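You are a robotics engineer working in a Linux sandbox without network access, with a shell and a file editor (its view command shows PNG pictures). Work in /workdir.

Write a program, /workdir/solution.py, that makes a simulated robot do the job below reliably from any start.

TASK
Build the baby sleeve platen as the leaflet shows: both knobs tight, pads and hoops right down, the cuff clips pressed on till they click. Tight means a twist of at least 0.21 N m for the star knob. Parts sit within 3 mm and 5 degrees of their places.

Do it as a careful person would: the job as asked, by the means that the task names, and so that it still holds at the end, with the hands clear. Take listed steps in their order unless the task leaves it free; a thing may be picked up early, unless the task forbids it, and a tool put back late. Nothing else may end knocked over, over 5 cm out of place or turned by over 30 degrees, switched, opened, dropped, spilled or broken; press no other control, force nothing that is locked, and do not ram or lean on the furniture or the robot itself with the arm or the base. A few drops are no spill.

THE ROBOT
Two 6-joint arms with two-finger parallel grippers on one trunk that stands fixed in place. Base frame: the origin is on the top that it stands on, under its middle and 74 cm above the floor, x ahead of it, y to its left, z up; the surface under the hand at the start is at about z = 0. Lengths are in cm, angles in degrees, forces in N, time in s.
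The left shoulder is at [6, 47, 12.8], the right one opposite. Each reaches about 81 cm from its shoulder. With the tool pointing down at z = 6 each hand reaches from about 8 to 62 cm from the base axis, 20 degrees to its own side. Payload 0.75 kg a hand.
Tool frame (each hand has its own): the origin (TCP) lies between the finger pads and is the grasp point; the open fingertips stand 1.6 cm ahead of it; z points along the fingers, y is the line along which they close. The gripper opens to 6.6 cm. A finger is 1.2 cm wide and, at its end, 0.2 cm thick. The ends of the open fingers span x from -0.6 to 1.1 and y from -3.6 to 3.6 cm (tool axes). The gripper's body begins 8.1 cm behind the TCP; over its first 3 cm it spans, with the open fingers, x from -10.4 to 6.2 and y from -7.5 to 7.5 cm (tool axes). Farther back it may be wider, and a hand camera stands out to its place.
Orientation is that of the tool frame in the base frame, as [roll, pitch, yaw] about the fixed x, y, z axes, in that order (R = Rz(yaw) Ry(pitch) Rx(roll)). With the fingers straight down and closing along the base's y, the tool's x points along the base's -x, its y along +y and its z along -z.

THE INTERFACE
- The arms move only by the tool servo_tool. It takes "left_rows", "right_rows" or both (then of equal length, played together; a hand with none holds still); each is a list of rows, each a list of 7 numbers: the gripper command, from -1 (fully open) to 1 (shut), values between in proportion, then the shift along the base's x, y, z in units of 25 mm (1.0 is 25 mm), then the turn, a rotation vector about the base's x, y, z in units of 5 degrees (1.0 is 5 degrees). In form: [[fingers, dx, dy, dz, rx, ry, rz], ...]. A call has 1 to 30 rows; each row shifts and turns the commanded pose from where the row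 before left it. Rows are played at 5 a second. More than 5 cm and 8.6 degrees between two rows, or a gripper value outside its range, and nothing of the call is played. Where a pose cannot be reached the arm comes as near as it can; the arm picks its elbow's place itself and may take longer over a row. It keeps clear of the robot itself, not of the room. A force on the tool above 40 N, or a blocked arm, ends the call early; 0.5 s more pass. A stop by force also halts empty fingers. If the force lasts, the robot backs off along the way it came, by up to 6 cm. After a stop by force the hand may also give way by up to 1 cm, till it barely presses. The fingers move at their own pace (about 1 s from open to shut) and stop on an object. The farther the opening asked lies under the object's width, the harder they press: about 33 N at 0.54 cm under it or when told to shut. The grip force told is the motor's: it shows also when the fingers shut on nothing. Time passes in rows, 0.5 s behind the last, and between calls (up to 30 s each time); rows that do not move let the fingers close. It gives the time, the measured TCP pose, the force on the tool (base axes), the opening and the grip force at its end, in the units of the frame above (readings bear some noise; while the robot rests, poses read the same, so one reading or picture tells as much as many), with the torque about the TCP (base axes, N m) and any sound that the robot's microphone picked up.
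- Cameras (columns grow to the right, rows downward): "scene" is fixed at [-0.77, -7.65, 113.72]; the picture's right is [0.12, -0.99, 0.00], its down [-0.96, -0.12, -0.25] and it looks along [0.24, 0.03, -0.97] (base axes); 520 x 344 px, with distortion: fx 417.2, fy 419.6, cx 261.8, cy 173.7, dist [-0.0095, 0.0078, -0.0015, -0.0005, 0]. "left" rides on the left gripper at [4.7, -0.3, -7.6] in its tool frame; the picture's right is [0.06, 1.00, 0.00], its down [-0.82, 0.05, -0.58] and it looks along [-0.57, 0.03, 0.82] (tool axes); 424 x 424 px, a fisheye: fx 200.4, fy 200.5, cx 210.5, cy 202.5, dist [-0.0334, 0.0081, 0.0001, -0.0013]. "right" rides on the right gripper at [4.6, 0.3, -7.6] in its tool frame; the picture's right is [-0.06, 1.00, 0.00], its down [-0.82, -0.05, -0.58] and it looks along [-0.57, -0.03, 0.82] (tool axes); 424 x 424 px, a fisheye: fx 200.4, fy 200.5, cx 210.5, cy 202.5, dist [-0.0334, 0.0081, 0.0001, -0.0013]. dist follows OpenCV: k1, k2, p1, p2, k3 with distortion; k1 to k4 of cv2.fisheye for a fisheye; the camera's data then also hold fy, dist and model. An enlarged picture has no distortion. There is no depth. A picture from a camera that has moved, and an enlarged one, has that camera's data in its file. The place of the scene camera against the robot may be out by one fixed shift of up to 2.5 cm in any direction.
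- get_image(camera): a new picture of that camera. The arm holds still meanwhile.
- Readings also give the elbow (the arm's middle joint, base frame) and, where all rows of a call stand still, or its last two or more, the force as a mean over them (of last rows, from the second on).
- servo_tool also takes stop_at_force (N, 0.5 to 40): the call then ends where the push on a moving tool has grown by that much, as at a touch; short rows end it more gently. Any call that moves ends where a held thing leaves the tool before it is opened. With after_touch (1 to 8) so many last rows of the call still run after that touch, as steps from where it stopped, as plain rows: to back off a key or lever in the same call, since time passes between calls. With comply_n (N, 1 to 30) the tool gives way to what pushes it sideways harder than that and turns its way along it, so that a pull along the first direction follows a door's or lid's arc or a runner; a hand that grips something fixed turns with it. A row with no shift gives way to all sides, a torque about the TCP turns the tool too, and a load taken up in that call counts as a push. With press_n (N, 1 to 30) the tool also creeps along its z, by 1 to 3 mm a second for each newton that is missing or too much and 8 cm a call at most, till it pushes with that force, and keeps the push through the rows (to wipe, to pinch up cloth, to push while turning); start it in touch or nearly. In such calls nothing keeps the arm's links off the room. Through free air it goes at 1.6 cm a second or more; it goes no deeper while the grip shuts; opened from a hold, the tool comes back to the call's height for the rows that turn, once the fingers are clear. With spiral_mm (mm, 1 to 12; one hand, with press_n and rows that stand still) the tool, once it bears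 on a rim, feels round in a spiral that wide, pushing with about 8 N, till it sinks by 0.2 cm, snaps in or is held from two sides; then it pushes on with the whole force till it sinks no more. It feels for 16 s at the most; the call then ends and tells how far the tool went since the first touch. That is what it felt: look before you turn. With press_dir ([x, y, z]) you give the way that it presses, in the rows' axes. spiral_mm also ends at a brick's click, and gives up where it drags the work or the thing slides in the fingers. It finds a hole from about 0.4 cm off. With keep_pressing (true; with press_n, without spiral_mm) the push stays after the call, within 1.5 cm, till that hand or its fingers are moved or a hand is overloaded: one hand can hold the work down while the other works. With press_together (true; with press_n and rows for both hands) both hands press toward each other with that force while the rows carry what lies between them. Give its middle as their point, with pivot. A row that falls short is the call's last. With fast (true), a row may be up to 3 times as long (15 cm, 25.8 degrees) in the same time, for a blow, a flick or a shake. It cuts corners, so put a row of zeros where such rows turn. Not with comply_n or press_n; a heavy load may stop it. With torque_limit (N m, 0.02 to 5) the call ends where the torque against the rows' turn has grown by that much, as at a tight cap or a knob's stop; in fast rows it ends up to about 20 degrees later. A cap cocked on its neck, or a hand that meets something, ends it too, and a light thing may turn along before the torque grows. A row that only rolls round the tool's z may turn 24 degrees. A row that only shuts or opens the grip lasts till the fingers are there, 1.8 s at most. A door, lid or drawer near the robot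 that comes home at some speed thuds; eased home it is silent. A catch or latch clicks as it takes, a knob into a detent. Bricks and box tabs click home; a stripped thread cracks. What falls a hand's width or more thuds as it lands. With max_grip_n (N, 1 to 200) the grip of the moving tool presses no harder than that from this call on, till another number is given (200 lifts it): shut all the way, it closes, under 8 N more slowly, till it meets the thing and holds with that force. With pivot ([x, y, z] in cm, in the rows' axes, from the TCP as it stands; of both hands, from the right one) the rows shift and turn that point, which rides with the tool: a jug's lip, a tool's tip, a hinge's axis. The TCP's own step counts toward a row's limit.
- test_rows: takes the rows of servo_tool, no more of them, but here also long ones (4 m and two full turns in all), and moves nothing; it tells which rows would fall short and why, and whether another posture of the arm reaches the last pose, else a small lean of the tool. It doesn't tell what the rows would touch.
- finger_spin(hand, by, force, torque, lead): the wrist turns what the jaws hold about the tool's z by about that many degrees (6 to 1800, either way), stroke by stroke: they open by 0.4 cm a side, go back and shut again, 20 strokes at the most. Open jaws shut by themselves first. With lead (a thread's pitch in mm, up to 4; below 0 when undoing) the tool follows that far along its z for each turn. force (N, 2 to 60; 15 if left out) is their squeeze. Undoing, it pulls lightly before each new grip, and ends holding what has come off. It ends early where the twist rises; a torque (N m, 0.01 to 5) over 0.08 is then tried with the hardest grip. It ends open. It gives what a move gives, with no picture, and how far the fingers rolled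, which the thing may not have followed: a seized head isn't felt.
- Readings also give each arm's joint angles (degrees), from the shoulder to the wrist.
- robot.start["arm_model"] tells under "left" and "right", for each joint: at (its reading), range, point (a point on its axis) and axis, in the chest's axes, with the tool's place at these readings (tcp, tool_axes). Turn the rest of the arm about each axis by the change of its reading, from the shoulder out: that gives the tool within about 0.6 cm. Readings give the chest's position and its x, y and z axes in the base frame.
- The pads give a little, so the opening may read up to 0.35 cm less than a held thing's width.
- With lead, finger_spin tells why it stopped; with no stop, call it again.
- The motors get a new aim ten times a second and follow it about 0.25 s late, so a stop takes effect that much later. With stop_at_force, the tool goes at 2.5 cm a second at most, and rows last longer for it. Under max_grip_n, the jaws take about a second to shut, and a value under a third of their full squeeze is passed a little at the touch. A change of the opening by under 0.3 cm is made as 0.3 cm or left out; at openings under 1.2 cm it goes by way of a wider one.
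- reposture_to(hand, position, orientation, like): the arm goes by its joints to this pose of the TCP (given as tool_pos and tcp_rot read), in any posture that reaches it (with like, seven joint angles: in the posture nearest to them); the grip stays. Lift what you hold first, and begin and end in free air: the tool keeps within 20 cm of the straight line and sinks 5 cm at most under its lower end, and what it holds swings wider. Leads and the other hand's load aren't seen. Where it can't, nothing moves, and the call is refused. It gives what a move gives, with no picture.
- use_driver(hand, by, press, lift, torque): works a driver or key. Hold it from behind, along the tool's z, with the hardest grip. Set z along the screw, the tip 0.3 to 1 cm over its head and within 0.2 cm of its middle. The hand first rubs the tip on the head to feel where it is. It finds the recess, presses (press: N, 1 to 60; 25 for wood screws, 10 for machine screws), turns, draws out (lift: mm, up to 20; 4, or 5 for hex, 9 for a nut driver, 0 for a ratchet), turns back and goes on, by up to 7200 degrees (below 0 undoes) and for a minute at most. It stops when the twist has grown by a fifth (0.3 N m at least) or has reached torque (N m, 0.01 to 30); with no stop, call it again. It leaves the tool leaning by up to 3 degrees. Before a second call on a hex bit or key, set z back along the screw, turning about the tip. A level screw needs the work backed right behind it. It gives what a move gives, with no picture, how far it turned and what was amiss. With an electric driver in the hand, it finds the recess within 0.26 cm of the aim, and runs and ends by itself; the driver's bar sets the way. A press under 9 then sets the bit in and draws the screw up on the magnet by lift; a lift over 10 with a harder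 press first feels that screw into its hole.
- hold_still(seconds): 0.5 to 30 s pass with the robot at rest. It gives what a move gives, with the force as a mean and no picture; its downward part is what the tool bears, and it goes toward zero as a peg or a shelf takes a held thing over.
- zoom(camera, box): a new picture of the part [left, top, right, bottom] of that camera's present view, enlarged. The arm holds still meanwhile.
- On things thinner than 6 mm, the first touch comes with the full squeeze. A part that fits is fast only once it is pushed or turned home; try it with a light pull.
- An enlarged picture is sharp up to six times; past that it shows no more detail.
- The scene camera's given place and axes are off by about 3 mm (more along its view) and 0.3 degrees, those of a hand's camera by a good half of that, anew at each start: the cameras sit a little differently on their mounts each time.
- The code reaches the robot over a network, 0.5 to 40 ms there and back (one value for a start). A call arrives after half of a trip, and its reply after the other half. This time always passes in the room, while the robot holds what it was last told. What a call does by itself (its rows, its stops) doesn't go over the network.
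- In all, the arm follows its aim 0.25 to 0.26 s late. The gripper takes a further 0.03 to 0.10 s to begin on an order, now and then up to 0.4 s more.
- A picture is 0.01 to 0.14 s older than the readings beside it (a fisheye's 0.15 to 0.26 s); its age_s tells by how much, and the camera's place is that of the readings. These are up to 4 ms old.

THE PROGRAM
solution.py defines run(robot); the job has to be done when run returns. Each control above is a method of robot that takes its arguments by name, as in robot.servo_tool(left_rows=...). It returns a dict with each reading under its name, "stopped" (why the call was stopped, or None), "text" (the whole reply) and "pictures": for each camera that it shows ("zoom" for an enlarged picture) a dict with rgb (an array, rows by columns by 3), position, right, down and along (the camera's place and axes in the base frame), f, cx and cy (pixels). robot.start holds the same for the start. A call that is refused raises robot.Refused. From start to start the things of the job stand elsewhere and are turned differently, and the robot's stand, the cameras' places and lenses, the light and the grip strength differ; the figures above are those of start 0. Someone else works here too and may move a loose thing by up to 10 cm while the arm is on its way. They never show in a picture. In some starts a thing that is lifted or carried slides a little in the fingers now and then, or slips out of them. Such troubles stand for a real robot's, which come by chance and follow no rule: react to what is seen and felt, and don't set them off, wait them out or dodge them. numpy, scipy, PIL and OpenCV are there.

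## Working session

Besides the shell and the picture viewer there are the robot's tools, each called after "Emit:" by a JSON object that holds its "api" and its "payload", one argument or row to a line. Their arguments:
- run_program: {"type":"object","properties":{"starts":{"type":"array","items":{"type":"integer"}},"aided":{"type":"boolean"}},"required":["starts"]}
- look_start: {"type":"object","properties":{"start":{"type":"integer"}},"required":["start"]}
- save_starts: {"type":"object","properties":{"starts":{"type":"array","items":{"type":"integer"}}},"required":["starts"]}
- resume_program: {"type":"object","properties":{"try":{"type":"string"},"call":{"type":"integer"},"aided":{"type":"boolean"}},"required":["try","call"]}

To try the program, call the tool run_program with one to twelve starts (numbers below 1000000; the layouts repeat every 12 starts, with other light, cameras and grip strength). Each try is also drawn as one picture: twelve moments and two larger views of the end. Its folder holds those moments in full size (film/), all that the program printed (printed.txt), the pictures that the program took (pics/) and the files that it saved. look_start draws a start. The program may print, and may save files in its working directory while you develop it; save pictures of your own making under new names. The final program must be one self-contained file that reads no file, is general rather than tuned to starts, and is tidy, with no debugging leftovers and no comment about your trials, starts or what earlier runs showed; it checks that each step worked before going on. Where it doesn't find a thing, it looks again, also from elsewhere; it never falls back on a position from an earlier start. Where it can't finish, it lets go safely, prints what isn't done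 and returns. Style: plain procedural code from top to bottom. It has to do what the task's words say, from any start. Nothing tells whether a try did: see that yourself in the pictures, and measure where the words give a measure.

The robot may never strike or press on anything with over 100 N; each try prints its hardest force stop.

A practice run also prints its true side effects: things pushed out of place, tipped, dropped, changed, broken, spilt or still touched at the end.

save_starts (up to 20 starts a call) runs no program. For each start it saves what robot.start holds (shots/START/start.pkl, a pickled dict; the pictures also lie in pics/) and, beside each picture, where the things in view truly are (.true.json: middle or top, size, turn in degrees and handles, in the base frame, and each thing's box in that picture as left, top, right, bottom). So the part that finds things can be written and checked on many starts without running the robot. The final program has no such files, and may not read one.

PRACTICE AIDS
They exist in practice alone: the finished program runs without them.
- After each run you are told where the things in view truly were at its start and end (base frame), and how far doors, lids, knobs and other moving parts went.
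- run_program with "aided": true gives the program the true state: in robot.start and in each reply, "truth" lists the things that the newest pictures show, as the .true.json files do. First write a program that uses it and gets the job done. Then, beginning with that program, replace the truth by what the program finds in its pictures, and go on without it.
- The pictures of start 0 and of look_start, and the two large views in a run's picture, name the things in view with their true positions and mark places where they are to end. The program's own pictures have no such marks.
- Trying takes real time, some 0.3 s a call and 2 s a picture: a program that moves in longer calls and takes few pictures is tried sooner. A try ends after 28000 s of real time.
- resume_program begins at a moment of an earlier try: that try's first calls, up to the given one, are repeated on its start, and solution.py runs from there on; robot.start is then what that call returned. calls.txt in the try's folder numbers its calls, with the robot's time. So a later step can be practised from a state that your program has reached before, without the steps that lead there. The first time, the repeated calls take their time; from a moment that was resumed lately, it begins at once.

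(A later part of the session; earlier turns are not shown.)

```bash
cd /workdir && cat src/40_world* && cat dev/t63.py dev/t63a.py dev/t63b.py
```

```text
# ---------------------------------------------------------------- the room
# A part is a dict: its kind, its pose (None while it is lost), and once it is built in,
# its seat, which is its pose on the base, its sway there, whether it is fast (screwed
# tight or clicked on), and whether it has been seen to be home.

parts = []
NO_SOLIDS = np.zeros((0, 6, 4))
scene = {}          # the scene camera's place and the error of its height; the table's sides
SWAY = 1.3          # how far a part can turn on its pins
FOOT = 11.2, 7.0    # radius and height of the room round its foot that an arm refuses to enter
OVERHANG = 3.5      # how far the arms may go beyond the table's sides


def the(kind):
    return next(part for part in parts if part['kind'] == kind)


def carried(part):
    return any(arms[hand]['load'] is part for hand in HANDS)


def resting(*but):
    """The parts whose places are known and that are not in a hand."""
    return [part for part in parts
            if part['pose'] is not None and not carried(part) and all(part is not p for p in but)]


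def in_platen(part):
    return part['kind'] == 'base' or part['seat'] is not None


def perched(part):
    """Whether a loose part lies on something instead of on the table."""
    return part['seat'] is None and not np.allclose(laid(part['kind'], part['pose']), part['pose'], atol=0.01)


def carrier(part):
    """The part that this one moves with: its bed, or else itself."""
    on_bed = part['seat'] is not None and RULES[part['kind']]['on'] == 'bed'
    return support_of(part['kind'], part['seat']) if on_bed else part


def seat_pose(kind, seat):
    support = support_of(kind, seat)
    return support['pose'] @ (seat if support['seat'] is None else inv(support['seat']) @ seat)


def move_platen(T):
    """Note the base's pose, and with it that of all that is built in."""
    the('base')['pose'] = T
    for part in (part for kind in ORDER for part in built(kind)):
        pivot = RULES[part['kind']]['keys'].mean(0)
        swayed = pose(*pivot, part['sway']) @ pose(*-pivot)
        part['pose'] = None if T is None else seat_pose(part['kind'], part['seat']) @ swayed


def group_of(some, origin):
    return [(part['kind'], inv(origin) @ part['pose']) for part in some]


def bodies_of(some, origin):
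    """Parts as bodies for a fit, one for each part; those that are built in can sway about their guides."""
    bodies = []
    for part in some:
        sway = np.zeros(6)
        if part['seat'] is not None:
            pivot = apply(part['pose'], RULES[part['kind']]['keys'].mean(0))
            sway = SWAY / 2 * np.r_[np.radians(np.cross(UP, origin[:3, 3] - pivot)), UP]
        bodies.append((group_of([p for p in some if carrier(p) is part], origin), np.outer(sway, sway)))
    return bodies


def solids_of(some, T=np.eye(4)):
    return np.concatenate([NO_SOLIDS, *[placed(SHAPES[part['kind']]['solids'], T @ part['pose']) for part in some]])


def beam(a, b, half):
    along = unit(b - a)
    across = unit(np.cross(along, [0.01, 0.02, 1]))
    T = pose(*a)
    T[:3, :3] = np.c_[along, across, np.cross(along, across)]
    return placed(block(-half, size(b - a) + half, -half, half, -half, half), T)


def octagon(centre, radius, height):
    side = 0.42 * radius
    return [placed(block(-radius, radius, -side, side, -2, height), pose(*centre, 0, yaw)) for yaw in (0, 45, 90, 135)]


def trunk_solids():
    """The pole with its head, and the two plinths that the arms turn on."""
    origin = pose(*belief['errors'][:, :2].mean(0))
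    solids = [block(-3.8, 3.8, -3.8, 3.8, 0, 7), beam(np.array([0, 0, 5.0]), np.array([-16, 0, 56.0]), 2.5),
              block(-18, -10, -6, 6, 60, 74), *octagon((0, 0), 5, 1)]
    for hand in HANDS:
        solids += octagon(arms[hand]['shoulder'][:2], 10.5, 2) + octagon(arms[hand]['shoulder'][:2], 7, 17)
    return placed(np.array(solids), origin)


def arm_solids(hand, q):
    """Upper arm, forearm, and the gripper with its fingers."""
    elbow, wrist, T = where(hand, q)
    return np.array([beam(arms[hand]['shoulder'] + [0, 0, 4], elbow, 4.5), beam(elbow, wrist, 4.0),
                     placed(block(-12.5, 6.5, -4, 4, -20, -7), T), placed(block(-3, 3, -8, 8, -12, -4), T),
                     placed(block(-2, 2.5, -5.5, 5.5, -4, 2), T)])


def other(hand):
    return HANDS[1 - HANDS.index(hand)]


def obstacles(hand, *but):
    return np.concatenate([solids_of(resting(*but)), trunk_solids(), arm_solids(other(hand), joints(other(hand)))])


@functools.lru_cache(maxsize=200)
def gripper_balls(opening):
    """Balls that cover the gripper, as rows of place (tool frame) and radius."""
    balls = []
    for side, back in itertools.product((1, -1), (0, 0.8, 1.7, 2.7, 4, 5.5, 7.2)):
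        for outer in (1, -1) if back else (1,):
            ends = [finger_corner(side, across, outer, back, opening) for across in (1, -1)]
            balls += [[*point, 0.06 * back] for point in np.linspace(*ends, 3 if back > 1 else 2)]
    for box in ((-2.5, 2.5, -7.5, 7.5, -11, -7.6), (5.9, 5.9, -1.2, 1.2, -9.6, -7.4),
                (-10.7, -5, -2.5, 2.5, -10.3, -10.3), (-12.2, -12.2, -2.5, 2.5, -13.4, -13.4),
                (-8.7, 3, -2.5, 2.5, -16, -16)):
        balls += [[*point, 0.6] for point in lattice(box, 5.1)]
    return np.array(balls)


def inside_sides(points):
    """How far points lie inside the nearer side of the table."""
    return np.minimum(points[..., 1] - scene['sides'][0], scene['sides'][1] - points[..., 1])


def clearance(hand, q, solids, balls, table=True):
    """For each row of joints, how far the balls on the tool and the arm stay from the solids and the room's limits."""
    elbow, wrist, T = where(hand, q)
    on_tool, as_read = (np.einsum('nij,pj->npi', S[:, :3, :3], balls[:, :3]) + S[:, None, :3, 3]
                        for S in (T, forward(hand, q)))
    upper = about(2, q[:, 0]) @ about(1, q[:, 1])
    on_arm = np.stack([elbow + share * (wrist - elbow) for share in np.linspace(0, 1, 5)]
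                      + [elbow + upper @ (-6, side, 0) for side in (3, -3)], 1)
    points, radii = np.concatenate([on_tool, on_arm], 1), np.r_[balls[:, 3], np.full(5, 4.5), 2.0, 2.0]
    room = np.minimum(distances(points, solids), inside_sides(points) + OVERHANG)
    off_foot = np.maximum(np.linalg.norm(as_read[..., :2] - arms[hand]['shoulder'][:2], axis=2) - FOOT[0],
                          as_read[..., 2] - FOOT[1])
    if table:
        room = np.minimum(room, points[..., 2])
    return np.minimum((room - radii).min(1), (off_foot - balls[:, 3])[:, :len(gripper_balls(OPEN))].min(1))


def tool_balls(hand):
    """The gripper as it is now, with what it holds."""
    balls, load = gripper_balls(round(now[hand + '_grip_width'], 1)), arms[hand]['load']
    if load is None:
        return balls
    hull = apply(load['grip'], SHAPES[load['kind']]['hull'])
    return np.vstack([balls, np.c_[hull, np.zeros(len(hull))]])


# ---------------------------------------------------------------- routes

TUCKED = np.array([0, -20.0, 100, 0, 100, 0])
STANCES = (TUCKED, np.array([0, -5.0, 75, 0, 110, 0]), np.array([0, -5.0, 105, 0, 80, 0]))


def detours(hand, a, b):
    """Ways from the joints a to the joints b, as lists of waypoints."""
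    def lifted(q, height):
        return solve(hand, raised(where(hand, q)[2], height))

    def drawn_in(q, stance, roll):
        return np.r_[q[0], stance[1:5], roll[5]]
    yield [b]
    for height in (4, 9, 16):
        yield [lifted(a, height), b]
        yield [lifted(b, height), b]
        yield [lifted(a, height), lifted(b, height), b]
    for stance, height in itertools.product(STANCES, (0, 8)):
        for first, second in ((a, b), (a, a), (b, b)):
            yield [lifted(a, height), drawn_in(a, stance, first), drawn_in(b, stance, second), lifted(b, height), b]


def travel(robot, hand, goal):
    """Take the arm to these joints, clear of everything that is known."""
    start, solids, balls = joints(hand), obstacles(hand), tool_balls(hand)
    wanted = min(2.5, clearance(hand, np.array([start, goal]), solids, balls).min() - 0.3)
    best, most = None, -np.inf
    for way in detours(hand, start, goal):
        if leeway(hand, np.array(way)).min() < min(0, leeway(hand, np.array([start, goal])).min()) - 0.5:
            continue
        room = clearance(hand, paced(hand, [start, *way], 2.5), solids, balls).min()
        if room > most:
            best, most = way, room
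        if room >= wanted:
            break
    print('  travel', hand, goal.round(), 'ways', best and len(best), 'room', round(most, 1), round(wanted, 1))  # dev
    if most < min(0.5, wanted):
        raise Trouble('no clear way')
    stopped = drive(robot, hand, best)
    if stopped:
        raise Trouble(stopped)


def park(robot, hand):
    if np.abs(joints(hand) - TUCKED).max() > 8:
        travel(robot, hand, TUCKED)
import sys,time
exec(open('/workdir/dev/v.py').read().split("if __name__")[0])
C=pickle.load(open('/workdir/dev/v63.pkl','rb'))
def setup(c):
    M=pickle.loads(c['mark']);parts[:]=M['parts'];belief.update(M['belief']);arms.update(M['arms']);scene.update(M['scene']);now.update(M['now'])
    for h in HANDS:
        if arms[h]['load'] is not None: arms[h]['load'].update(pose=None,seat=None);arms[h]['load']=None
    return [carried_over(p,the('base')['pose']@inv(T)) for p,T in c['views']]
exec(open('/workdir/dev/t63.py').read())
for c in C:
    pics=setup(c);kind=c['line'].split()[1];print(c['run'],kind,len(pics),[p['kind'] for p in missing()])
    if kind not in ('hoop','riser') or c['run'].endswith('93'): continue
    taken=solids_of(resting())
    for seat in free_seats(kind):
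        S=seat_pose(kind,seat)
        for G in ([pose(z=h) for h in (0,.6,1.25)]+[pose(0,.5*w,.6,roll=-12*w) for w in (1,-1)] if kind=='hoop' else [pose(z=h) for h in (0,1,2,3,4)]):
            T,_,share,count=fit_pose(pics,[(kind,pose())],S@G,ASTRAY,taken,(0.5,0.25,0.15))
            print('   ',gap(np.eye(4),G).round(1),gap(np.eye(4),inv(S)@T).round(1),round(share,2),count,round(coverage(pics,kind,T,taken),2),overlap(kind,T,placed(taken,pose(),-.3)))
import sys,time
exec(open('/workdir/dev/v.py').read().split("if __name__")[0])
C=pickle.load(open('/workdir/dev/v63b.pkl','rb'))
def prep(c):
    pics=[dict(p,img=(p['rgb']*c['gains']).astype(np.float32)) for p in c['pics']];B=c['blockers']
    if c['kind']=='pad':
        pics=[carried_over(p,pose(z=.8)) for p in pics];B=np.concatenate([placed(B,pose(z=.8)),placed(SHAPES['pad']['solids'],pose(z=.8))])
    return pics,B
G=[pose(z=h) for h in (0,1.25)]+[pose(0,.5*w,.6,roll=-12*w) for w in (1,-1)]+[pose(.6*w,0,.6,pitch=4*w) for w in (1,-1)]
for c in sorted(C,key=lambda c:c['kind']):
    pics,B=prep(c);row=[];t=time.time()
    T,_,share,count=fit_pose(pics,[('hoop',pose())],pose(),spread(.1,.1,.03,.3,.2,.5),B,(0.25,0.12,0.07))
    for g in G:
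        S,_,s,n=fit_pose(pics,[('hoop',pose())],g,spread(0.3,0.3,0.2,2,1,3),B,(0.5,0.25,0.12,.07));row.append('%.2f(%.1f,%d)'%(s,S[2,3],lean(S)))
    print(c['run'][4:],c['kind'],'tight %.2f'%share,gap(np.eye(4),T)[:3].round(2),*row,'was',apply(c['state'],[(7,0,0),(-7,0,0)])[:,2].round(2))
```

```bash
cd /workdir && sed -n 150,372p src/20_vision*
```

```text
    before, top, after = (slope[rows, best + k] for k in (-1, 0, 1))
    found = offsets[best] + pitch * np.clip(0.5 * (before - after) / np.minimum(before - 2 * top + after, -1e-6), -1, 1)
    return index, uv + found[:, None] * normal, normal, scale, score[rows, best] > 0.35


def edge_rows(pic, points, found, normal, origin):
    """Residuals (pixels) and their change with a step of the body about the origin."""
    uv = project(pic, points)
    slope = np.stack([np.sum((project(pic, points + 0.001 * e) - uv) * normal, 1) for e in np.eye(3)], 1) / 0.001
    return np.sum((found - uv) * normal, 1), np.hstack([slope, np.radians(np.cross(points - origin, slope))])


def fit_bodies(pics, bodies, start, doubt, blockers, reaches):
    """Pose of a group of bodies, near start with this covariance.

    A body is a list of (kind, pose within the group), and the covariance of its play against
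    the group.  Gives the pose, its covariance, the share and the number of the visible edge
    points that agree with it, and the step that each body has made within its play."""
    stiff, blockers = np.linalg.inv(doubt), np.reshape(blockers, (-1, 6, 4))
    shapes = [(k, SHAPES[kind], S) for k, (body, _) in enumerate(bodies) for kind, S in body]
    plays = np.reshape([play for _, play in bodies], (-1, 6, 6))
    T, steps = start.copy(), np.zeros((len(bodies), 6))
    for reach in reaches:
        own = [placed(shape['solids'], moved(T, steps[k]) @ S, -0.03) for k, shape, S in shapes]
        matches, visible = [], 0
        for pic, (k, shape, S) in itertools.product(pics, shapes):
            solids = np.concatenate([pic['robot'], blockers, *own])
            index, found, normal, scale, ok = match_edges(pic, shape, moved(T, steps[k]) @ S, solids, reach)
            visible += len(index)
            if ok.any():
                matches.append((k, pic, apply(S, shape['edges'][index[ok], :3]), found[ok], normal[ok], scale[ok]))
        if not matches:
            return T, doubt, 0.0, 0, steps
        for tighten in (0.5, 0.3, 0.2, 0.12):
            firmness, pull, count = np.zeros_like(plays), np.zeros_like(steps), 0
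            for k, pic, points, found, normal, scale in matches:
                miss, rows = edge_rows(pic, apply(moved(T, steps[k]), points), found, normal, T[:3, 3])
                noise = np.hypot(0.25, 0.008 * scale)
                width = np.maximum(1.5 * noise, tighten * reach * scale)
                weight = 1 / (1 + (miss / width) ** 2) ** 2 / np.maximum(noise, width / 3) ** 2 / 9
                firmness[k] += rows.T @ (rows * weight[:, None])
                pull[k] += rows.T @ (weight * (miss + rows @ steps[k]))
                count += int(np.sum(np.abs(miss) < np.hypot(0.8, 0.035 * scale)))
            give = np.linalg.inv(np.eye(6) + firmness @ plays)
            firmness, pull = give @ firmness, np.einsum('kij,kj->ki', give, pull)
            info = stiff + firmness.sum(0)
            step = np.linalg.solve(info, pull.sum(0) + stiff @ gap(T, start))
            T, steps = moved(T, step), np.einsum('kij,kj->ki', plays, pull - firmness @ step)
    return T, np.linalg.inv(info), count / visible, count, steps


def fit_pose(pics, shapes, start, doubt, blockers, reaches):
    """The same for one rigid body, without the steps."""
    return fit_bodies(pics, [(shapes, np.zeros((6, 6)))], start, doubt, blockers, reaches)[:4]


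# ---------------------------------------------------------------- finding things

GRID = 0.3      # cell size of the views from above


def middle(kind):
    points = corners(kind).reshape(-1, 3)
    return (points.min(0) + points.max(0)) / 2


def alike(kind, T):
    """The poses in which a part looks just as it does at T."""
    count = SHAPES[kind]['symmetry']
    return [T @ pose(yaw=360 * k / count) for k in range(count)]


def laid(kind, T):
    """The nearest pose in which the part lies on the table."""
    rest = max((S for rest in SHAPES[kind]['rests'] for S in alike(kind, rest)),
               key=lambda R: round(R[2, :3] @ T[2, :3], 6))
    M = T[:3, :3] @ rest[:3, :3].T
    S = pose(yaw=np.degrees(np.arctan2(M[1, 0] - M[0, 1], M[0, 0] + M[1, 1]))) @ rest
    S[:2, 3] += (apply(T, middle(kind)) - apply(S, middle(kind)))[:2]
    return S


def settled(kind, T):
    """The pose of a part that is seen at T: on the table, unless it clearly lies on something or leans against it."""
    S = laid(kind, T)
    height = (apply(T, middle(kind)) - apply(S, middle(kind)))[2]
    lowest = apply(T, SHAPES[kind]['hull'])[:, 2].min()
    if height > 0.45 or (height > -0.2 and size(gap(S, T)[3:]) > (16 if kind == 'knob' else 5)):
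        return raised(T, -lowest) if height > 0.8 and lowest < 0.6 else T
    return S


def top_view(pics, low, high, height):
    """Colours of a level plane on a grid from low to high (nan where no picture shows it), and the grid."""
    x, y = np.meshgrid(*(np.arange(a, b, GRID) for a, b in zip(low, high)), indexing='ij')
    points = np.stack([x, y, np.full_like(x, height)], -1)
    view = np.full(points.shape, np.nan, np.float32)
    for pic in pics:
        uv = project(pic, points)
        seen = in_view(pic, uv) & ((points - pic['position']) @ pic['along'] > 1)
        view[seen] = sample(pic['img'], uv)[seen]
    return view, points


def shadow(pic, grid, solids, floor):
    """At which points of a level grid the picture shows one of the solids, above the floor's height."""
    eye, coarse = pic['position'], grid[::2, ::2]
    beyond = eye + (coarse - eye) * (eye[2] - floor) / (eye[2] - coarse[..., 2:])
    mask = hidden(eye, beyond.reshape(-1, 3), solids).reshape(coarse.shape[:2])
    return mask.repeat(2, 0).repeat(2, 1)[:grid.shape[0], :grid.shape[1]]


def in_sight(pic, kind, T, blockers):
    """The share of a part that a picture shows."""
    points = apply(T, SHAPES[kind]['hull'])
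    seen = in_view(pic, project(pic, points)) & ((points - pic['position']) @ pic['along'] > 1)
    solids = np.concatenate([pic['robot'], placed(blockers, pose(), -0.1)])
    return np.mean(seen & ~hidden(pic['position'], points, solids))


def coverage(pics, kind, T, blockers):
    """How well a part at T and the patch of its colour in the pictures cover each other, 0 to 1."""
    shape, centre, both, either = SHAPES[kind], apply(T, middle(kind)), 0, 1e-6
    reach = np.linalg.norm(shape['hull'] - middle(kind), axis=1).max() + 0.6
    for pic in pics:
        eye = pic['position']
        along = unit(centre - eye)
        across = unit(np.cross(along, pic['down']))
        axes = np.array([across, np.cross(along, across), along])
        plane = centre + lattice((-reach, reach, -reach, reach, 0, 0), reach / 24) @ axes
        plane = plane[in_view(pic, project(pic, plane))]
        if len(plane):
            beyond = plane + reach * unit(plane - eye)
            inside = hidden(eye, beyond, placed(shape['solids'], T))
            counts = ~hidden(eye, plane, pic['robot']) & (inside | ~hidden(eye, beyond, blockers))
            if kind == 'knob' and apply(inv(T), eye)[2] < 1:
                inside &= ~hidden(eye, beyond, placed(STEM, T))
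            coloured = likeness(sample(pic['img'], project(pic, plane)[None])[0], shape['colour'])
            both += (coloured * inside)[counts].sum()
            either += np.maximum(coloured, inside)[counts].sum()
    return both / either


def distinct_rests(kind):
    """The rests of a part that differ in outline."""
    return SHAPES[kind]['rests'][:1 if kind == 'riser' else None]


def stencil(kind, T):
    """Weights for the part's footprint and for a band of ground round it, centred on the origin."""
    outline = apply(T, corners(kind))[..., :2] / GRID
    half = np.ceil(np.abs(outline).max((0, 1)) + 2.2 / GRID).astype(int)
    inside = np.zeros(2 * half + 1, np.uint8)
    for box in outline:
        cv2.fillConvexPoly(inside, cv2.convexHull(np.round((box + half)[:, ::-1] * 16).astype(np.int32)), 1, shift=4)
    away = cv2.distanceTransform(1 - inside, cv2.DIST_L2, 3) * GRID
    return [(mask / mask.sum()).astype(np.float32) for mask in (inside, (away > 0.7) & (away < 2.0))]


def likely_poses(pics, kind, low, high, taken, count):
    """Poses on the table at which the colours suit the part, best first; taken are other things' solids."""
    shape, height = SHAPES[kind], SHAPES[kind]['boxes'][0, 4:].mean()
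    view, points = top_view(pics, low, high, height)
    unknown = ~np.isfinite(view[..., 0]) | shadow(pics[0], points, pics[0]['robot'], height)
    other = shadow(pics[0], points, taken, 0.3)
    view = np.nan_to_num(view)
    ground = np.maximum(likeness(view, 'teal'), shadow(pics[0], points, taken, -8))
    maps = [np.where(unknown, 0.4, m).astype(np.float32) for m in (likeness(view, shape['colour']) * ~other, ground)]
    step = np.clip(60 / np.abs(shape['boxes']).max(), 4, 18)
    turns = [pose(yaw=yaw) @ rest for rest in distinct_rests(kind)
             for yaw in np.arange(0, 360 / shape['symmetry'], step)]
    best, which = np.zeros(other.shape, np.float32), np.zeros(other.shape, int)
    for k, T in enumerate(turns):
        score = np.prod([cv2.filter2D(m, -1, w, borderType=cv2.BORDER_REPLICATE)
                         for m, w in zip(maps, stencil(kind, T))], 0)
        which[score > best] = k
        best = np.maximum(best, score)
    found = []
    while len(found) < count and best.max() > (0.18 if kind in ('base', 'leaflet') else 0.27):
        i, j = np.unravel_index(best.argmax(), best.shape)
        found.append(pose(*points[i, j, :2]) @ turns[which[i, j]])
        cv2.circle(best, (int(j), int(i)), int(max(2.5, 0.5 * np.abs(shape['boxes']).max()) / GRID), 0, -1)
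    return found


def variants(kind, T):
    """Poses that look much like T from above."""
    centre, facing, poses = apply(T, middle(kind)), heading(T @ pose(yaw=90)) - 90, []
    for rest in distinct_rests(kind):
        span = 360 // SHAPES[kind]['symmetry'] if abs(rest[2, 2]) > 0.9 else 360
        poses += [pose(yaw=facing + yaw) @ rest for yaw in range(0, span, 24 if kind == 'knob' else 180)]
    return [pose(*(centre - apply(S, middle(kind)))[:2]) @ S for S in poses]


def overlap(kind, T, solids, allowed=0.0):
    """Whether more than the allowed share of a part at T would lie well inside the solids."""
    points = np.vstack([lattice(box, 0.7) for box in SHAPES[kind]['boxes']])
    return len(solids) > 0 and np.mean(distances(apply(T, points), solids) < -0.25) > allowed


def find(pics, kind, low, high, taken, count, doubt, barred=()):
    """Poses of up to count parts of a kind that lie on the table between low and high, best first.

    None of them has its middle at one of the barred points."""
    fits = []
    for T in likely_poses(pics, kind, low, high, taken, count + 2):
        near = [pic for pic in pics if in_view(pic, project(pic, apply(T, SHAPES[kind]['hull']))).any()]
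        tries = [fit_pose(near, [(kind, pose())], S, doubt, taken, (1.2, 0.6, 0.3, 0.15, 0.1))
                 for S in variants(kind, T)]
        covers = [coverage(near, kind, fit[0], taken) for fit in tries]
        (T, _, share, number), cover = max(zip(tries, covers), key=lambda pair: pair[0][2] + 3 * pair[1])
        shown = in_sight(pics[0], kind, T, taken)
        print('  find', kind, apply(T, middle(kind)).round(1), round(lean(T)), round(heading(T)), round(share, 2), number, round(cover, 2), round(shown, 2))  # dev
        enough = 0.5 if kind == 'leaflet' or cover > 0.8 else 0.65
        allowed = 0.05 if share > 0.85 and number > 100 else 0.0        # it may have pushed the other thing aside
        credible = all(size((apply(T, middle(kind)) - point)[:2]) > 1.5 for point in barred)
        if credible and share > enough and number > 20 and shown > 0.6 and not overlap(kind, T, taken, allowed):
            fits.append((share * number, T))
    found = []
    for _, T in sorted(fits, key=lambda fit: -fit[0]):
        if not any(overlap(kind, T, placed(SHAPES[kind]['solids'], S, 0.4)) for S in found):
            found.append(T)
    return found[:count]
```

```bash
cd /workdir && cat src/60_plan*
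```

```text
# ---------------------------------------------------------------- holds and seats

FINGERTIP = (0.36, 0, TIP)      # the middle between the fingertips, in the tool frame


def hold(width, point, yaw, pitch, cost=0.0, gape=2.0, lead=0.36, builds=True):
    """A way to take a part that is so wide: the tool's pose on it, with the fingertips' middle at the point.

    builds tells whether the part can be built in from this hold."""
    return dict(pose=pose(*point, yaw, pitch, 180) @ pose(-lead, 0, -TIP), width=width,
                gape=min(width + gape, OPEN), cost=cost, builds=builds)


def across(width, tip, places, ends=()):
    """Holds across a long part, with the fingertips so high: at places along it, and near its ends to move it."""
    return [hold(width, (x, 0, tip + 0.5 * np.sin(np.radians(abs(pitch)))), yaw, pitch, 0.7 * k + (pitch / 17) ** 2,
                 1.6, builds=x in places and abs(pitch) <= 30)
            for k, x in enumerate(places + ends) for yaw in (0, 180) for pitch in (0, 15, -15, 30, -30, 42, -42)]


def spare(holds, T, cost=0.0):
    """The steeper ones of these holds, moved by T on the part, and with a further cost."""
    return [dict(way, pose=T @ way['pose'], cost=way['cost'] + cost) for way in holds if way['pose'][2, 2] < -0.9]


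def clip_holds():
    """By the ends of the tab when it stands; and, to move it, by the ends of its body or tab at any slant."""
    holds = [hold(2.46, (0, 0, 1.8), yaw, pitch, abs(pitch) / 8) for yaw in (0, 180) for pitch in (0, 15, -15)]
    slants = list(itertools.product((0, 180), (45, -45, 52, -52, 38, -38, 90, -90, 70, -70, 110, -110, 0, 20, -20)))
    holds += [hold(5.2, apply(pose(0, 0, 0.8, yaw, pitch), (0, 0, -0.3)), yaw, pitch, 1.0, builds=False)
              for yaw, pitch in slants]
    for yaw, pitch in slants:
        sine = np.sin(np.radians(pitch))
        if 30 < abs(pitch) <= 90:
            tip = apply(pose(yaw=yaw), (-0.3 * sine, 0, 1.8 + 0.75 * sine ** 2))
            holds.append(hold(2.46, tip, yaw, pitch, 3.0, builds=False))
    return holds


def knob_holds():
    """From above; and at a steep slant, to stand it up when it has fallen over."""
    holds = [hold(2.8, (0, 0, 1.0), yaw, pitch, (pitch / 20) ** 2, lead=0, builds=pitch == 0)
             for yaw in range(0, 360, 72) for pitch in (0, 20, -20, 40, -40)]
    for yaw, pitch, way in itertools.product(range(0, 360, 24), (32, 48, 82, 128, 136), (1, -1)):
        if pitch < 90 or yaw % 72 == 0:
            tip = apply(pose(0, 0, 1.5, yaw, pitch), (0, 0, -0.1 if pitch > 90 else -0.6))
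            holds.append(hold(2.8, tip, yaw + 90 - 90 * way, way * pitch, 6.0, builds=False))
    return holds


def riser_holds():
    """As it stands, and as it lies when it has fallen over."""
    return across(2.8, 1.0, (2.0, -1.0), (4.5, -4.5)) + spare(across(3.0, 1.7, (), (0.0, 4.0, -4.0)), inv(ON_SIDE))


def leaning_holds(kind, places, high=None):
    """For a flat part that leans on something: by its upper edge, and across it with the fingertips so high."""
    *_, half, _, thickness = SHAPES[kind]['boxes'][0]
    edge = [dict(way, gape=thickness + 2.6) for way in across(thickness, 2 * half - 1.0, (), places)]
    holds = [way for side in (1, -1) for way in spare(edge, inv(pose(0, side * thickness / 2, half, roll=side * 90)))]
    return holds + (spare(across(2 * half, high, (), places), pose(), 10) if high else [])


HOLDS = dict(riser=riser_holds(), clip=clip_holds(), knob=knob_holds(),
             bed=across(4.0, 0.6, (-1.0, -4.0), (0.3, -5.0)) + leaning_holds('bed', (-1.0, -4.5, 2.5)),
             bar=across(2.4, 0.25, (0.0,), (4.0, -4.0)) + leaning_holds('bar', (0.0, 4.0, -4.0), 0.6),
             pad=across(3.0, 0.48, (0.0,), (4.5, -4.5)) + leaning_holds('pad', (0.0, 4.5, -4.5)),
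             hoop=across(5.8, 0.3, (0.0,), (4.5, -4.5)) + leaning_holds('hoop', (0.0, 4.5, -4.5), 0.8))


def pushes(x, top, gape):
    """Ways to press a built-in part down with the fingertips so far apart."""
    return [dict(hold(0, (x, 0, top), yaw, pitch, (pitch / 15) ** 2), gape=gape)
            for yaw in range(0, 360, 180 if gape else 45) for pitch in (0, 15, -15, 30, -30)]


FASTENINGS = dict(riser=pushes(5, RISER, 0), bed=pushes(8.4, BED, 0), bar=pushes(0, BAR, 0), pad=pushes(0, 0.9, 1.2),
                  hoop=pushes(0, 1.3, 4.9),
                  **{kind: [way for way in HOLDS[kind] if way['builds']] for kind in ('knob', 'clip')})


def rakes(kind, top, x, half):
    """Ways to draw a part along with the open fingertips behind a long side: straight, or round its far corner.

    The fingers turn the part when they are offset from its middle.  A rake has the tool's poses
    when it touches the part, at several slants, the run-up to them, and the arc of its pull."""
    ways, low = [], max(top - 1.1, 0.35)
    for inward, along in itertools.product((1, -1), (0, 1.8, 3.2, -1.8, -3.2)):
        side = pose(x, -inward * half, 0, inward * 90)
        hull = apply(inv(side), SHAPES[kind]['hull'])
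        pivot = apply(side, (hull[:, 0].max(), hull[:, 1].min() if along > 0 else hull[:, 1].max(), 0))
        touches = [side @ pose(-(top - low) * np.tan(np.radians(slant + 14)), along, low, pitch=slant)
                   @ pose(yaw=flip, roll=180) @ pose(0.13 if flip else -0.86, 0, -TIP)
                   for slant in (0, 15, 30, 42, 48) for flip in (0, 180)]
        ways.append(dict(touches=np.array(touches), direction=side[:3, 0], run_up=0.8, gape=OPEN, pivot=pivot,
                         radius=apply(inv(side), pivot)[1] - along if along else np.inf))
    return ways


def tows():
    """The same for the base, which is too heavy to rake: the fingers grip a pin, and the base trails behind it."""
    ways = []
    for (x, y, _), course in itertools.product(PINS, range(0, 360, 30)):
        direction = turn([0, 0, course])[:, 0]
        radius = (TRAIL ** 2 + x ** 2 + y ** 2) / np.cross((x, y, 0), direction)[2]
        touches = [pose(x, y, 3.7, yaw, pitch, 180) @ pose(-0.36)
                   for yaw in range(0, 360, 30) for pitch in (0, 20, -20, 40, -40)]
        ways.append(dict(touches=np.array(touches), direction=direction, run_up=0.0, gape=2.6, width=0.55,
                         pivot=(x, y, 0) + radius * np.cross(UP, direction), radius=radius))
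    return ways


def drags(width, tip, ends):
    """The same for a part that is gripped too near an end to be lifted: it slides straight along."""
    holds = across(width, tip, ends)
    return [dict(holds[0], touches=np.array([way['pose'] for way in holds]), direction=turn([0, 0, course])[:, 0],
                 run_up=0.0, radius=np.inf) for course in range(0, 360, 45)]


def pokes(part):
    """The same for a part with no room round it, however it lies: the shut fingertips push it straight ahead."""
    kind, T, ways = part['kind'], part['pose'], []
    hull = hulls_at(kind, T)
    for course in range(0, 360, 45 if kind in ('knob', 'clip') else 90):
        track = pose(*apply(T, middle(kind))[:2], 0, heading(T @ pose(yaw=90 * (kind == 'clip'))) + course)
        rear = apply(inv(track), hull)[:, 0].min() - 0.4
        touches = [pose(rear - hull[:, 2].max() * max(np.tan(np.radians(slant + 15)), 0), 0, 0.45, 0, slant, cant)
                   @ pose(yaw=spin, roll=180) @ pose(*-np.array(FINGERTIP))
                   for slant in (0, 20, -20, -40) for cant in (0, 20, -20, 40, -40) for spin in range(0, 360, 90)]
        ways.append(dict(touches=inv(T) @ track @ np.array(touches), direction=(inv(T) @ track)[:3, 0], run_up=0.8,
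                         gape=0.0, radius=np.inf))
    return ways


def raked(way, length):
    """A part's motion, in its own frame, when the fingers draw it so far."""
    if way['radius'] == np.inf:
        return pose(*way['direction'] * length)
    return pose(*way['pivot'], np.degrees(length / way['radius'])) @ pose(*-way['pivot'])


TRAIL = 7.5             # how far from its middle the base rubs on the table, on the whole
RAKES = dict(base=tows(), knob=[], clip=[],
             riser=rakes('riser', RISER, 0, 1.4) + drags(2.8, 1.0, (8, -8)),
             bed=rakes('bed', RIM, -2.5, 2.0) + drags(4.0, 0.6, (1.8, -10.5)),
             bar=rakes('bar', BAR, 0, 1.2), pad=rakes('pad', 0.9, 0, 1.5), hoop=rakes('hoop', 1.3, 0, 2.9))


def seat_rule(seats, on, entry, keys, stages, slack=0.5, lead=0.0):
    """Where a kind goes (poses on the base) and what guides it there.

    Its guides take it at the keys (x, y on the part); it first meets them entry cm above
    its seat, lead cm along its length.  It is lowered to each of the stages (heights) in
    turn, and may then be slack cm too high."""
    return dict(seats=seats, on=on, entry=entry, keys=np.c_[keys, np.zeros(len(keys))], stages=stages, slack=slack,
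                lead=(lead, 0, 0))


BED_X, DECK = STUD_X - BED_HOLE, PLATE + RISER
RULES = dict(
    riser=seat_rule([pose(STUD_X - 8, y, PLATE) for y in ROWS], 'base',
                    STUD_TOP - PLATE, [(8, 0), (1.7, 0)], (4.5, 3.1, 0), lead=8),
    bed=seat_rule([pose(BED_X, y, DECK) for y in ROWS], 'base',
                  STUD_TOP - DECK, [(BED_HOLE, 0), (5.3, 0)], (1.5, 0), lead=BED_HOLE),
    bar=seat_rule([pose(STUD_X, 0, DECK + BED, 90)], 'base',
                  STUD_TOP - DECK - BED, [(ROW_Y, 0), (-ROW_Y, 0)], (1.2, 0)),
    knob=seat_rule([pose(STUD_X, y, DECK + BED + BAR) for y in ROWS], 'base',
                   STUD_TOP - DECK - BED - BAR, [(0, 0)], (0.55,), 0.3),
    pad=seat_rule([pose(BED_X + POCKET_X, y, DECK + FLOOR) for y in ROWS], 'bed',
                  RIM - FLOOR, [(6, 0), (-6, 0)], (0.05,), 0.35),
    hoop=seat_rule([pose(BED_X + POCKET_X, y, DECK + BED) for y in ROWS], 'bed',
                   RIM - BED + 0.3, [(7, 0), (-7, 0)], (0,)),
    clip=seat_rule([pose(BED_X + PEG_X, y, DECK + BED) for y in ROWS], 'bed',
                   RIM - BED, [(0, 1.8), (0, -1.8)], (0.4,)))
ORDER = list(RULES)
OVER = 8.0              # height of the hand over its work when it travels


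def loose(kind):
    return [part for part in resting() if part['kind'] == kind and part['seat'] is None]


def built(kind):
    return [part for part in parts if part['kind'] == kind and part['seat'] is not None]


def finished(part):
    """Whether a built-in part is home, or has been tried often enough."""
    return part['home'] or part['tries'] >= 3


def free_seats(kind):
    return [seat for seat in RULES[kind]['seats'] if all(size(gap(seat, part['seat'])[:3]) > 2 for part in built(kind))]


def support_of(kind, seat, among=parts):
    supports = [part for part in among if part['kind'] == RULES[kind]['on'] and in_platen(part)]
    return min(supports, key=lambda part: 0 if part['seat'] is None else abs(part['seat'][1, 3] - seat[1, 3]))


def platen(site, steps):
    """The platen as it will stand at the site when so many kinds of part are built in."""
    return [dict(kind='base', pose=site, seat=None)] + [dict(kind=kind, pose=site @ seat, seat=seat)
                                                        for kind in ORDER[:steps] for seat in RULES[kind]['seats']]


# ---------------------------------------------------------------- planning

setbacks = {}           # extra costs of the holds that have failed, by kind, hand and hold


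def pose_costs(hand, poses, opening, solids, touched=NO_SOLIDS):
    """How awkward each tool pose is, with the way down to it; infinite where it can't be taken.

    Only the fingertips may come near the table and the touched solids."""
    q, over, balls = solve(hand, poses), solve(hand, pose(z=OVER) @ poses), gripper_balls(opening)
    free = np.minimum(leeway(hand, q), leeway(hand, over))
    lowest = (poses[:, 2, :3] @ balls[balls[:, 3] == 0, :3].T).min(1) + poses[:, 2, 3]
    good = (free > 0.4) & (poses[:, 2, 2] < -0.55) & (lowest > 0.08)
    costs = np.full(len(poses), np.inf)
    if good.any():
        room = np.min([clearance(hand, q[good], solids, balls, table=False),
                       clearance(hand, over[good], solids, balls) - 1,
                       clearance(hand, q[good], touched, balls[balls[:, 3] > 0.2])], 0)
        stretch = np.linalg.norm(poses[good, :3, 3] - arms[hand]['shoulder'], axis=1)
        awkward = 3 * ramp(room, 1.5, 0) + 4 * ramp(free[good], 8, 0) ** 2 + stretch / 25
        costs[good] = np.where(room > 0.2, awkward, np.inf)
    return costs


def hold_costs(kind, poses, solids, touched=NO_SOLIDS, building=False):
    """Costs of holding a part at each of the poses: an array by pose, hand and hold."""
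    poses = np.reshape(poses, (-1, 4, 4))
    costs = np.full((len(poses), 2, len(HOLDS[kind])), np.inf)
    for (i, hand), (k, way) in itertools.product(enumerate(HANDS), enumerate(HOLDS[kind])):
        if len(poses) and (way['builds'] or not building):
            costs[:, i, k] = (pose_costs(hand, poses @ way['pose'], way['gape'], solids, touched)
                              + way['cost'] * (1 if building else 0.3) + setbacks.get((kind, hand, k), 0))
    return costs


def fixed_solids(*but):
    return np.concatenate([solids_of(resting(*but)), trunk_solids()])


def taking_costs(part):
    """Costs of taking a loose part where it lies: an array by hand and hold.  A camera under the hand sees it badly."""
    beneath = list(filter(in_platen, resting())) if perched(part) else []
    camera_side = np.array([(part['pose'] @ way['pose'])[2, 0] for way in HOLDS[part['kind']]])
    costs = hold_costs(part['kind'], part['pose'], fixed_solids(part, *beneath), solids_of(beneath))[0]
    return costs + 3 * ramp(camera_side, -0.45, -0.75)


def seat_costs(part, seat, site):
    """Costs of building a part in at a seat: an array by the seat's equal poses, hand and hold."""
    kind = part['kind']
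    standing = platen(site, ORDER.index(kind))
    support = support_of(kind, seat, standing)
    others = [other_part for other_part in standing if other_part is not support] + built(kind)
    others += [other_part for other_part in resting() if other_part['kind'] == 'leaflet']
    poses = alike(kind, raised(site @ seat, RULES[kind]['stages'][-1]))
    solids = np.concatenate([solids_of(others), trunk_solids()])
    return hold_costs(kind, poses, solids, solids_of([support]), building=True)


def building_costs(part, site):
    """Costs of building a part in at the best of its free seats: an array by hand and hold."""
    return np.min([seat_costs(part, seat, site).min(0) for seat in free_seats(part['kind'])], 0)


def hulls_at(kind, poses):
    return np.einsum('...hi,pi->...ph', poses[..., :3, :3], SHAPES[kind]['hull']) + poses[..., None, :3, 3]


def footprint(site):
    """The room over the table that the finished platen takes, and that the base passes on its way there."""
    return np.array([placed(block(-16.5, 10.75, -7.7, 7.7, -1, 8), site),
                     placed(block(-10.75, 10.75, -7.5, 7.5, -1, 8), the('base')['pose'])])


def neighbours(part, solids, reach):
    """The other loose parts that come within so many cm of the solids."""
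    return [near for kind in ORDER for near in loose(kind)
            if near is not part and distances(hulls_at(kind, near['pose']), solids).min() < reach]


def lane(part):
    """The room that a part takes; if it lies close to the robot, with the way along which it can be drawn out."""
    lengths = range(0, 13 if apply(part['pose'], middle(part['kind']))[0] < 13 else 1, 3)
    return np.concatenate([solids_of([part], pose(length)) for length in lengths])


def landings(kind, T):
    """The poses in which a part that is taken at T can be let go.

    Upright, as it lay, or on an edge from which it falls upright."""
    if kind in ('knob', 'clip'):
        return [pose(), *(alike(kind, SHAPES[kind]['rests'][1]) if lean(T) > 45 else ())]
    if abs(T[2, 1]) < (0.7 if kind == 'riser' else 0.55):
        return [pose()]
    side, half = np.sign(T[2, 1]), SHAPES[kind]['boxes'][0, 3]
    tipped = pose(0, -side * half, roll=side * (36 if kind == 'riser' else 52)) @ pose(0, side * half)
    return [tipped] if kind == 'riser' else [tipped, pose()]


def free_places(part, site):
    """A spread of poses at which a part can be put down, away from other parts and the platen's site."""
    kind, shape = part['kind'], SHAPES[part['kind']]
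    solids = np.concatenate([*map(lane, resting(part)), trunk_solids(), placed(footprint(site), pose(), 1.5)])
    spots = lattice((15, 51, -48, 48, 0, 0), 3)
    rests = landings(kind, part['pose'])
    turns = np.array([pose(yaw=yaw) @ rest @ pose(*-middle(kind) * (1, 1, 0))
                      for rest in rests for yaw in range(0, 360 // (shape['symmetry'] if len(rests) == 1 else 1), 30)])
    poses = np.array([pose(*spot) for spot in spots])[:, None] @ turns
    room = np.array([np.minimum(distances(hull, solids), inside_sides(hull) - 2).min(-1)
                     for hull in hulls_at(kind, poses)])
    liking = room.clip(max=5) - np.abs(spots[:, :1] - 32) / 30
    chosen = []
    for x, y in itertools.product((21, 33, 45), range(-42, 43, 12)):
        near = np.nonzero((np.abs(spots[:, :2] - (x, y)) <= 6).all(1))[0]
        chosen += [poses[near[s], t] for t, s in enumerate(liking[near].argmax(0)) if room[near[s], t] > 1.2]
    return np.reshape(chosen, (-1, 4, 4))


def cheapest(plans):
    return min(plans, key=lambda plan: plan['cost'], default=dict(cost=np.inf))


def best_carry(part, total, targets, final):
    """The cheapest of the carries, whose costs are given by target, hand and hold."""
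    k, i, j = np.unravel_index(total.argmin(), total.shape)
    return dict(cost=total.min(), part=part, hand=HANDS[i], hold=j, target=targets[k], final=final)


def plan_direct(part, seat, site):
    """The carry that takes a part straight to a seat."""
    return best_carry(part, taking_costs(part) + seat_costs(part, seat, site), alike(part['kind'], seat), True)


def plan_staged(part, site):
    """The carry to a place on the table from which the part gets to a seat best."""
    kind, places, taking = part['kind'], free_places(part, site), taking_costs(part)
    if not len(places) or taking.min() == np.inf:
        return dict(cost=np.inf)
    solids = np.concatenate([fixed_solids(part), solids_of(platen(site, ORDER.index(kind) + 1))])
    there, fallen = hold_costs(kind, places, solids), np.array([laid(kind, place) for place in places])
    again = there if np.allclose(fallen, places, atol=0.01) else hold_costs(kind, fallen, solids)
    onward = building_costs(part, site)
    for _ in range(3):
        from_place = np.minimum((again + onward).min((1, 2)) + 8, 100)
        by_place = there + from_place[:, None, None]
        onward = np.minimum(onward, by_place.min(0))
    return best_carry(part, taking + by_place, places, False)


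def plan_rake(part, ways, judge, solids):
    """The best of the ways to move a part along the table past the solids; judge gives the costs of its poses."""
    kind, T, lengths, plans = part['kind'], part['pose'], np.array([1.5, 2.5, 3.5, 4.5, 6, 7.5, 9, 11, 13]), []
    ends = np.reshape([T @ raked(way, length) for way in ways for length in lengths], (-1, 4, 4))
    verdicts = judge(ends).reshape(-1, len(lengths))
    choices = zip(ways, ends.reshape(-1, len(lengths), 4, 4), verdicts)
    for (way, ends, verdict), hand in itertools.product(choices, HANDS):
        starts = T @ pose(*-way['run_up'] * way['direction']) @ way['touches']
        first = pose_costs(hand, starts, way['gape'], solids, solids_of([part])) + 4 * (1 + starts[:, 2, 2])
        if first.min() == np.inf or verdict.min() == np.inf:
            continue
        hulls = hulls_at(kind, np.array([T, *ends]))
        room = distances(hulls, solids).min(-1)
        to_limits = np.minimum(distances(hulls, trunk_solids()), inside_sides(hulls)).min(-1)
        grazing = ramp(np.minimum.accumulate(room[1:]), min(0.6, room[0] - 0.4), -1.0)
        clear = (grazing < 1) & (np.minimum.accumulate(to_limits[1:]) > min(0.6, to_limits[0] - 0.4))
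        finishes = (ends[:, None] @ way['touches']).reshape(-1, 4, 4)
        last = pose_costs(hand, finishes, way['gape'], solids).reshape(len(ends), -1)
        outcome = np.where(clear, verdict + 2 * ramp(room[1:], 2.5, 0.5) + 8 * grazing + lengths / 6, np.inf)
        total = first + 0.3 * np.maximum.accumulate(last) + outcome[:, None] + (way['radius'] != np.inf)
        k, j = np.unravel_index(total.argmin(), total.shape)
        plans.append(dict(cost=total.min() + setbacks.get((kind, hand, 'rake'), 0), part=part, hand=hand, hold='rake',
                          rake=way, touch=way['touches'][j], length=lengths[k], target=ends[k]))
    return cheapest(plans)


def plan_fetch(part, site):
    """A move that gets a loose part out of the way, or to where it can be built in from, or that makes room for it."""
    kind, solids = part['kind'], fixed_solids(part)
    plan = plan_staged(part, site)
    if plan['cost'] < np.inf:
        return plan

    def within_reach(poses):
        gain = poses[:, 0, 3] - part['pose'][0, 3]
        return np.minimum(hold_costs(kind, poses, solids).min((1, 2)), np.where(gain > 1, 40 - gain, np.inf))

    def ready(poses):
        clear = distances(hulls_at(kind, poses), footprint(site)).min(-1) > 1.2
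        return np.where(clear, (hold_costs(kind, poses, solids) + building_costs(part, site)).min((1, 2)), np.inf)
    judge = within_reach if taking_costs(part).min() == np.inf else ready
    plan = plan_rake(part, RAKES[kind], judge, solids)
    if plan['cost'] == np.inf:
        plan = cheapest(plan_staged(near, site) for near in neighbours(part, lane(part), 4) if near['moves'] < 2)
    if plan['cost'] == np.inf and kind == next_kind() and not perched(part):
        plan = plan_rake(part, pokes(part), judge, solids)
    return plan


def site_costs(sites):
    """For each of an array of poses of the base, the cost of its most awkward seat, and of beds near the trunk."""
    costs = []
    for kind in ORDER:
        for seat in RULES[kind]['seats']:
            goals = sites[:, None] @ np.array(alike(kind, seat))
            costs.append(hold_costs(kind, goals, trunk_solids(), building=True).reshape(len(sites), -1).min(1))
    room = distances(hulls_at('bed', sites[:, None] @ np.array(RULES['bed']['seats'])), trunk_solids()).min((1, 2))
    return np.max(costs, 0) + np.where(room > 1.0, 4 * ramp(room, 2.5, 1.0), np.inf)


def plan_site():
    """The move that the base needs for all its seats to be within reach, or None."""
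    base = the('base')
    present = site_costs(base['pose'][None])[0]
    print('  site', round(present, 1))  # dev
    if present < 7.5:
        return None

    def judge(sites):
        gain = sites[:, 0, 3] - base['pose'][0, 3]
        return np.minimum(2 * site_costs(sites), np.where(gain > 1, 60 - gain, np.inf))
    plan = plan_rake(base, RAKES['base'], judge, trunk_solids())
    return plan if plan['cost'] < 2 * present + 5 else None


def in_the_way(part, site):
    """Whether a loose part lies where the platen will be, or would be hard to take beside it."""
    kind, base = part['kind'], the('base')
    room = distances(hulls_at(kind, part['pose']), footprint(site)).min()
    if room > 8:
        return False
    solids = np.concatenate([fixed_solids(part, base), solids_of([dict(base, pose=site)])])
    alone, beside = (hold_costs(kind, part['pose'], np.concatenate([solids, more])).min()
                     for more in (NO_SOLIDS, solids_of(platen(site, ORDER.index(kind) + 1))))
    return beside > alone + 4 or (room < 0.8 and (kind != 'riser' or site is not base['pose']))


def preparations():
    """Moves to make while the base is bare: clear its site, draw it there, and fetch what can't be gripped."""
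    siting = plan_site()
    site = the('base')['pose'] if siting is None else siting['target']
    everything = [part for kind in ORDER for part in loose(kind)]
    yield from (plan_fetch(part, site) for part in everything if in_the_way(part, site))
    if siting:
        yield siting
    yield from (plan_fetch(part, site) for part in everything if taking_costs(part).min() == np.inf)


def plan_fastening(part):
    """The best way to press or screw a built-in part home."""
    kind, plans = part['kind'], []
    beneath = [p for p in filter(in_platen, resting())
               if p['seat'] is None or abs(p['seat'][1, 3] - part['seat'][1, 3]) < 6]
    solids, touched = fixed_solids(*beneath), solids_of(beneath)
    for hand, (k, way) in itertools.product(HANDS, enumerate(FASTENINGS[kind])):
        cost = pose_costs(hand, (part['pose'] @ way['pose'])[None], way['gape'], solids, touched)[0]
        cost += way['cost'] + setbacks.get((kind, hand, ('fasten', k)), 0)
        plans.append(dict(cost=cost, part=part, hand=hand, hold=('fasten', k), way=way))
    return cheapest(plans)


def plan_move(kind):
    """The next move, when it is the turn of this kind."""
    site = the('base')['pose']
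    for part in (part for some in ORDER for part in loose(some) if perched(part)):
        plan = cheapest(plan_direct(part, seat, site) for seat in free_seats(kind) if part['kind'] == kind)
        plan = plan if plan['cost'] < np.inf else plan_fetch(part, site)
        if plan['cost'] < np.inf:
            return plan
    for part in built(kind):
        if not finished(part):
            return plan_fastening(part)
    for plan in () if built('riser') else preparations():
        if plan['cost'] < np.inf and plan['part']['moves'] < 6:
            return plan
    plans = [plan_direct(part, seat, site) for part in loose(kind) for seat in free_seats(kind)]
    costs = np.minimum([plan['cost'] for plan in plans], 50)
    print('  plan', kind, costs.round(1))  # dev
    if costs.min(initial=50) < 50:
        return plans[np.argmin(costs + 0.9 * costs[::-1] * (len(costs) == 4))]
    return cheapest(plan_fetch(part, site) for part in loose(kind))
```

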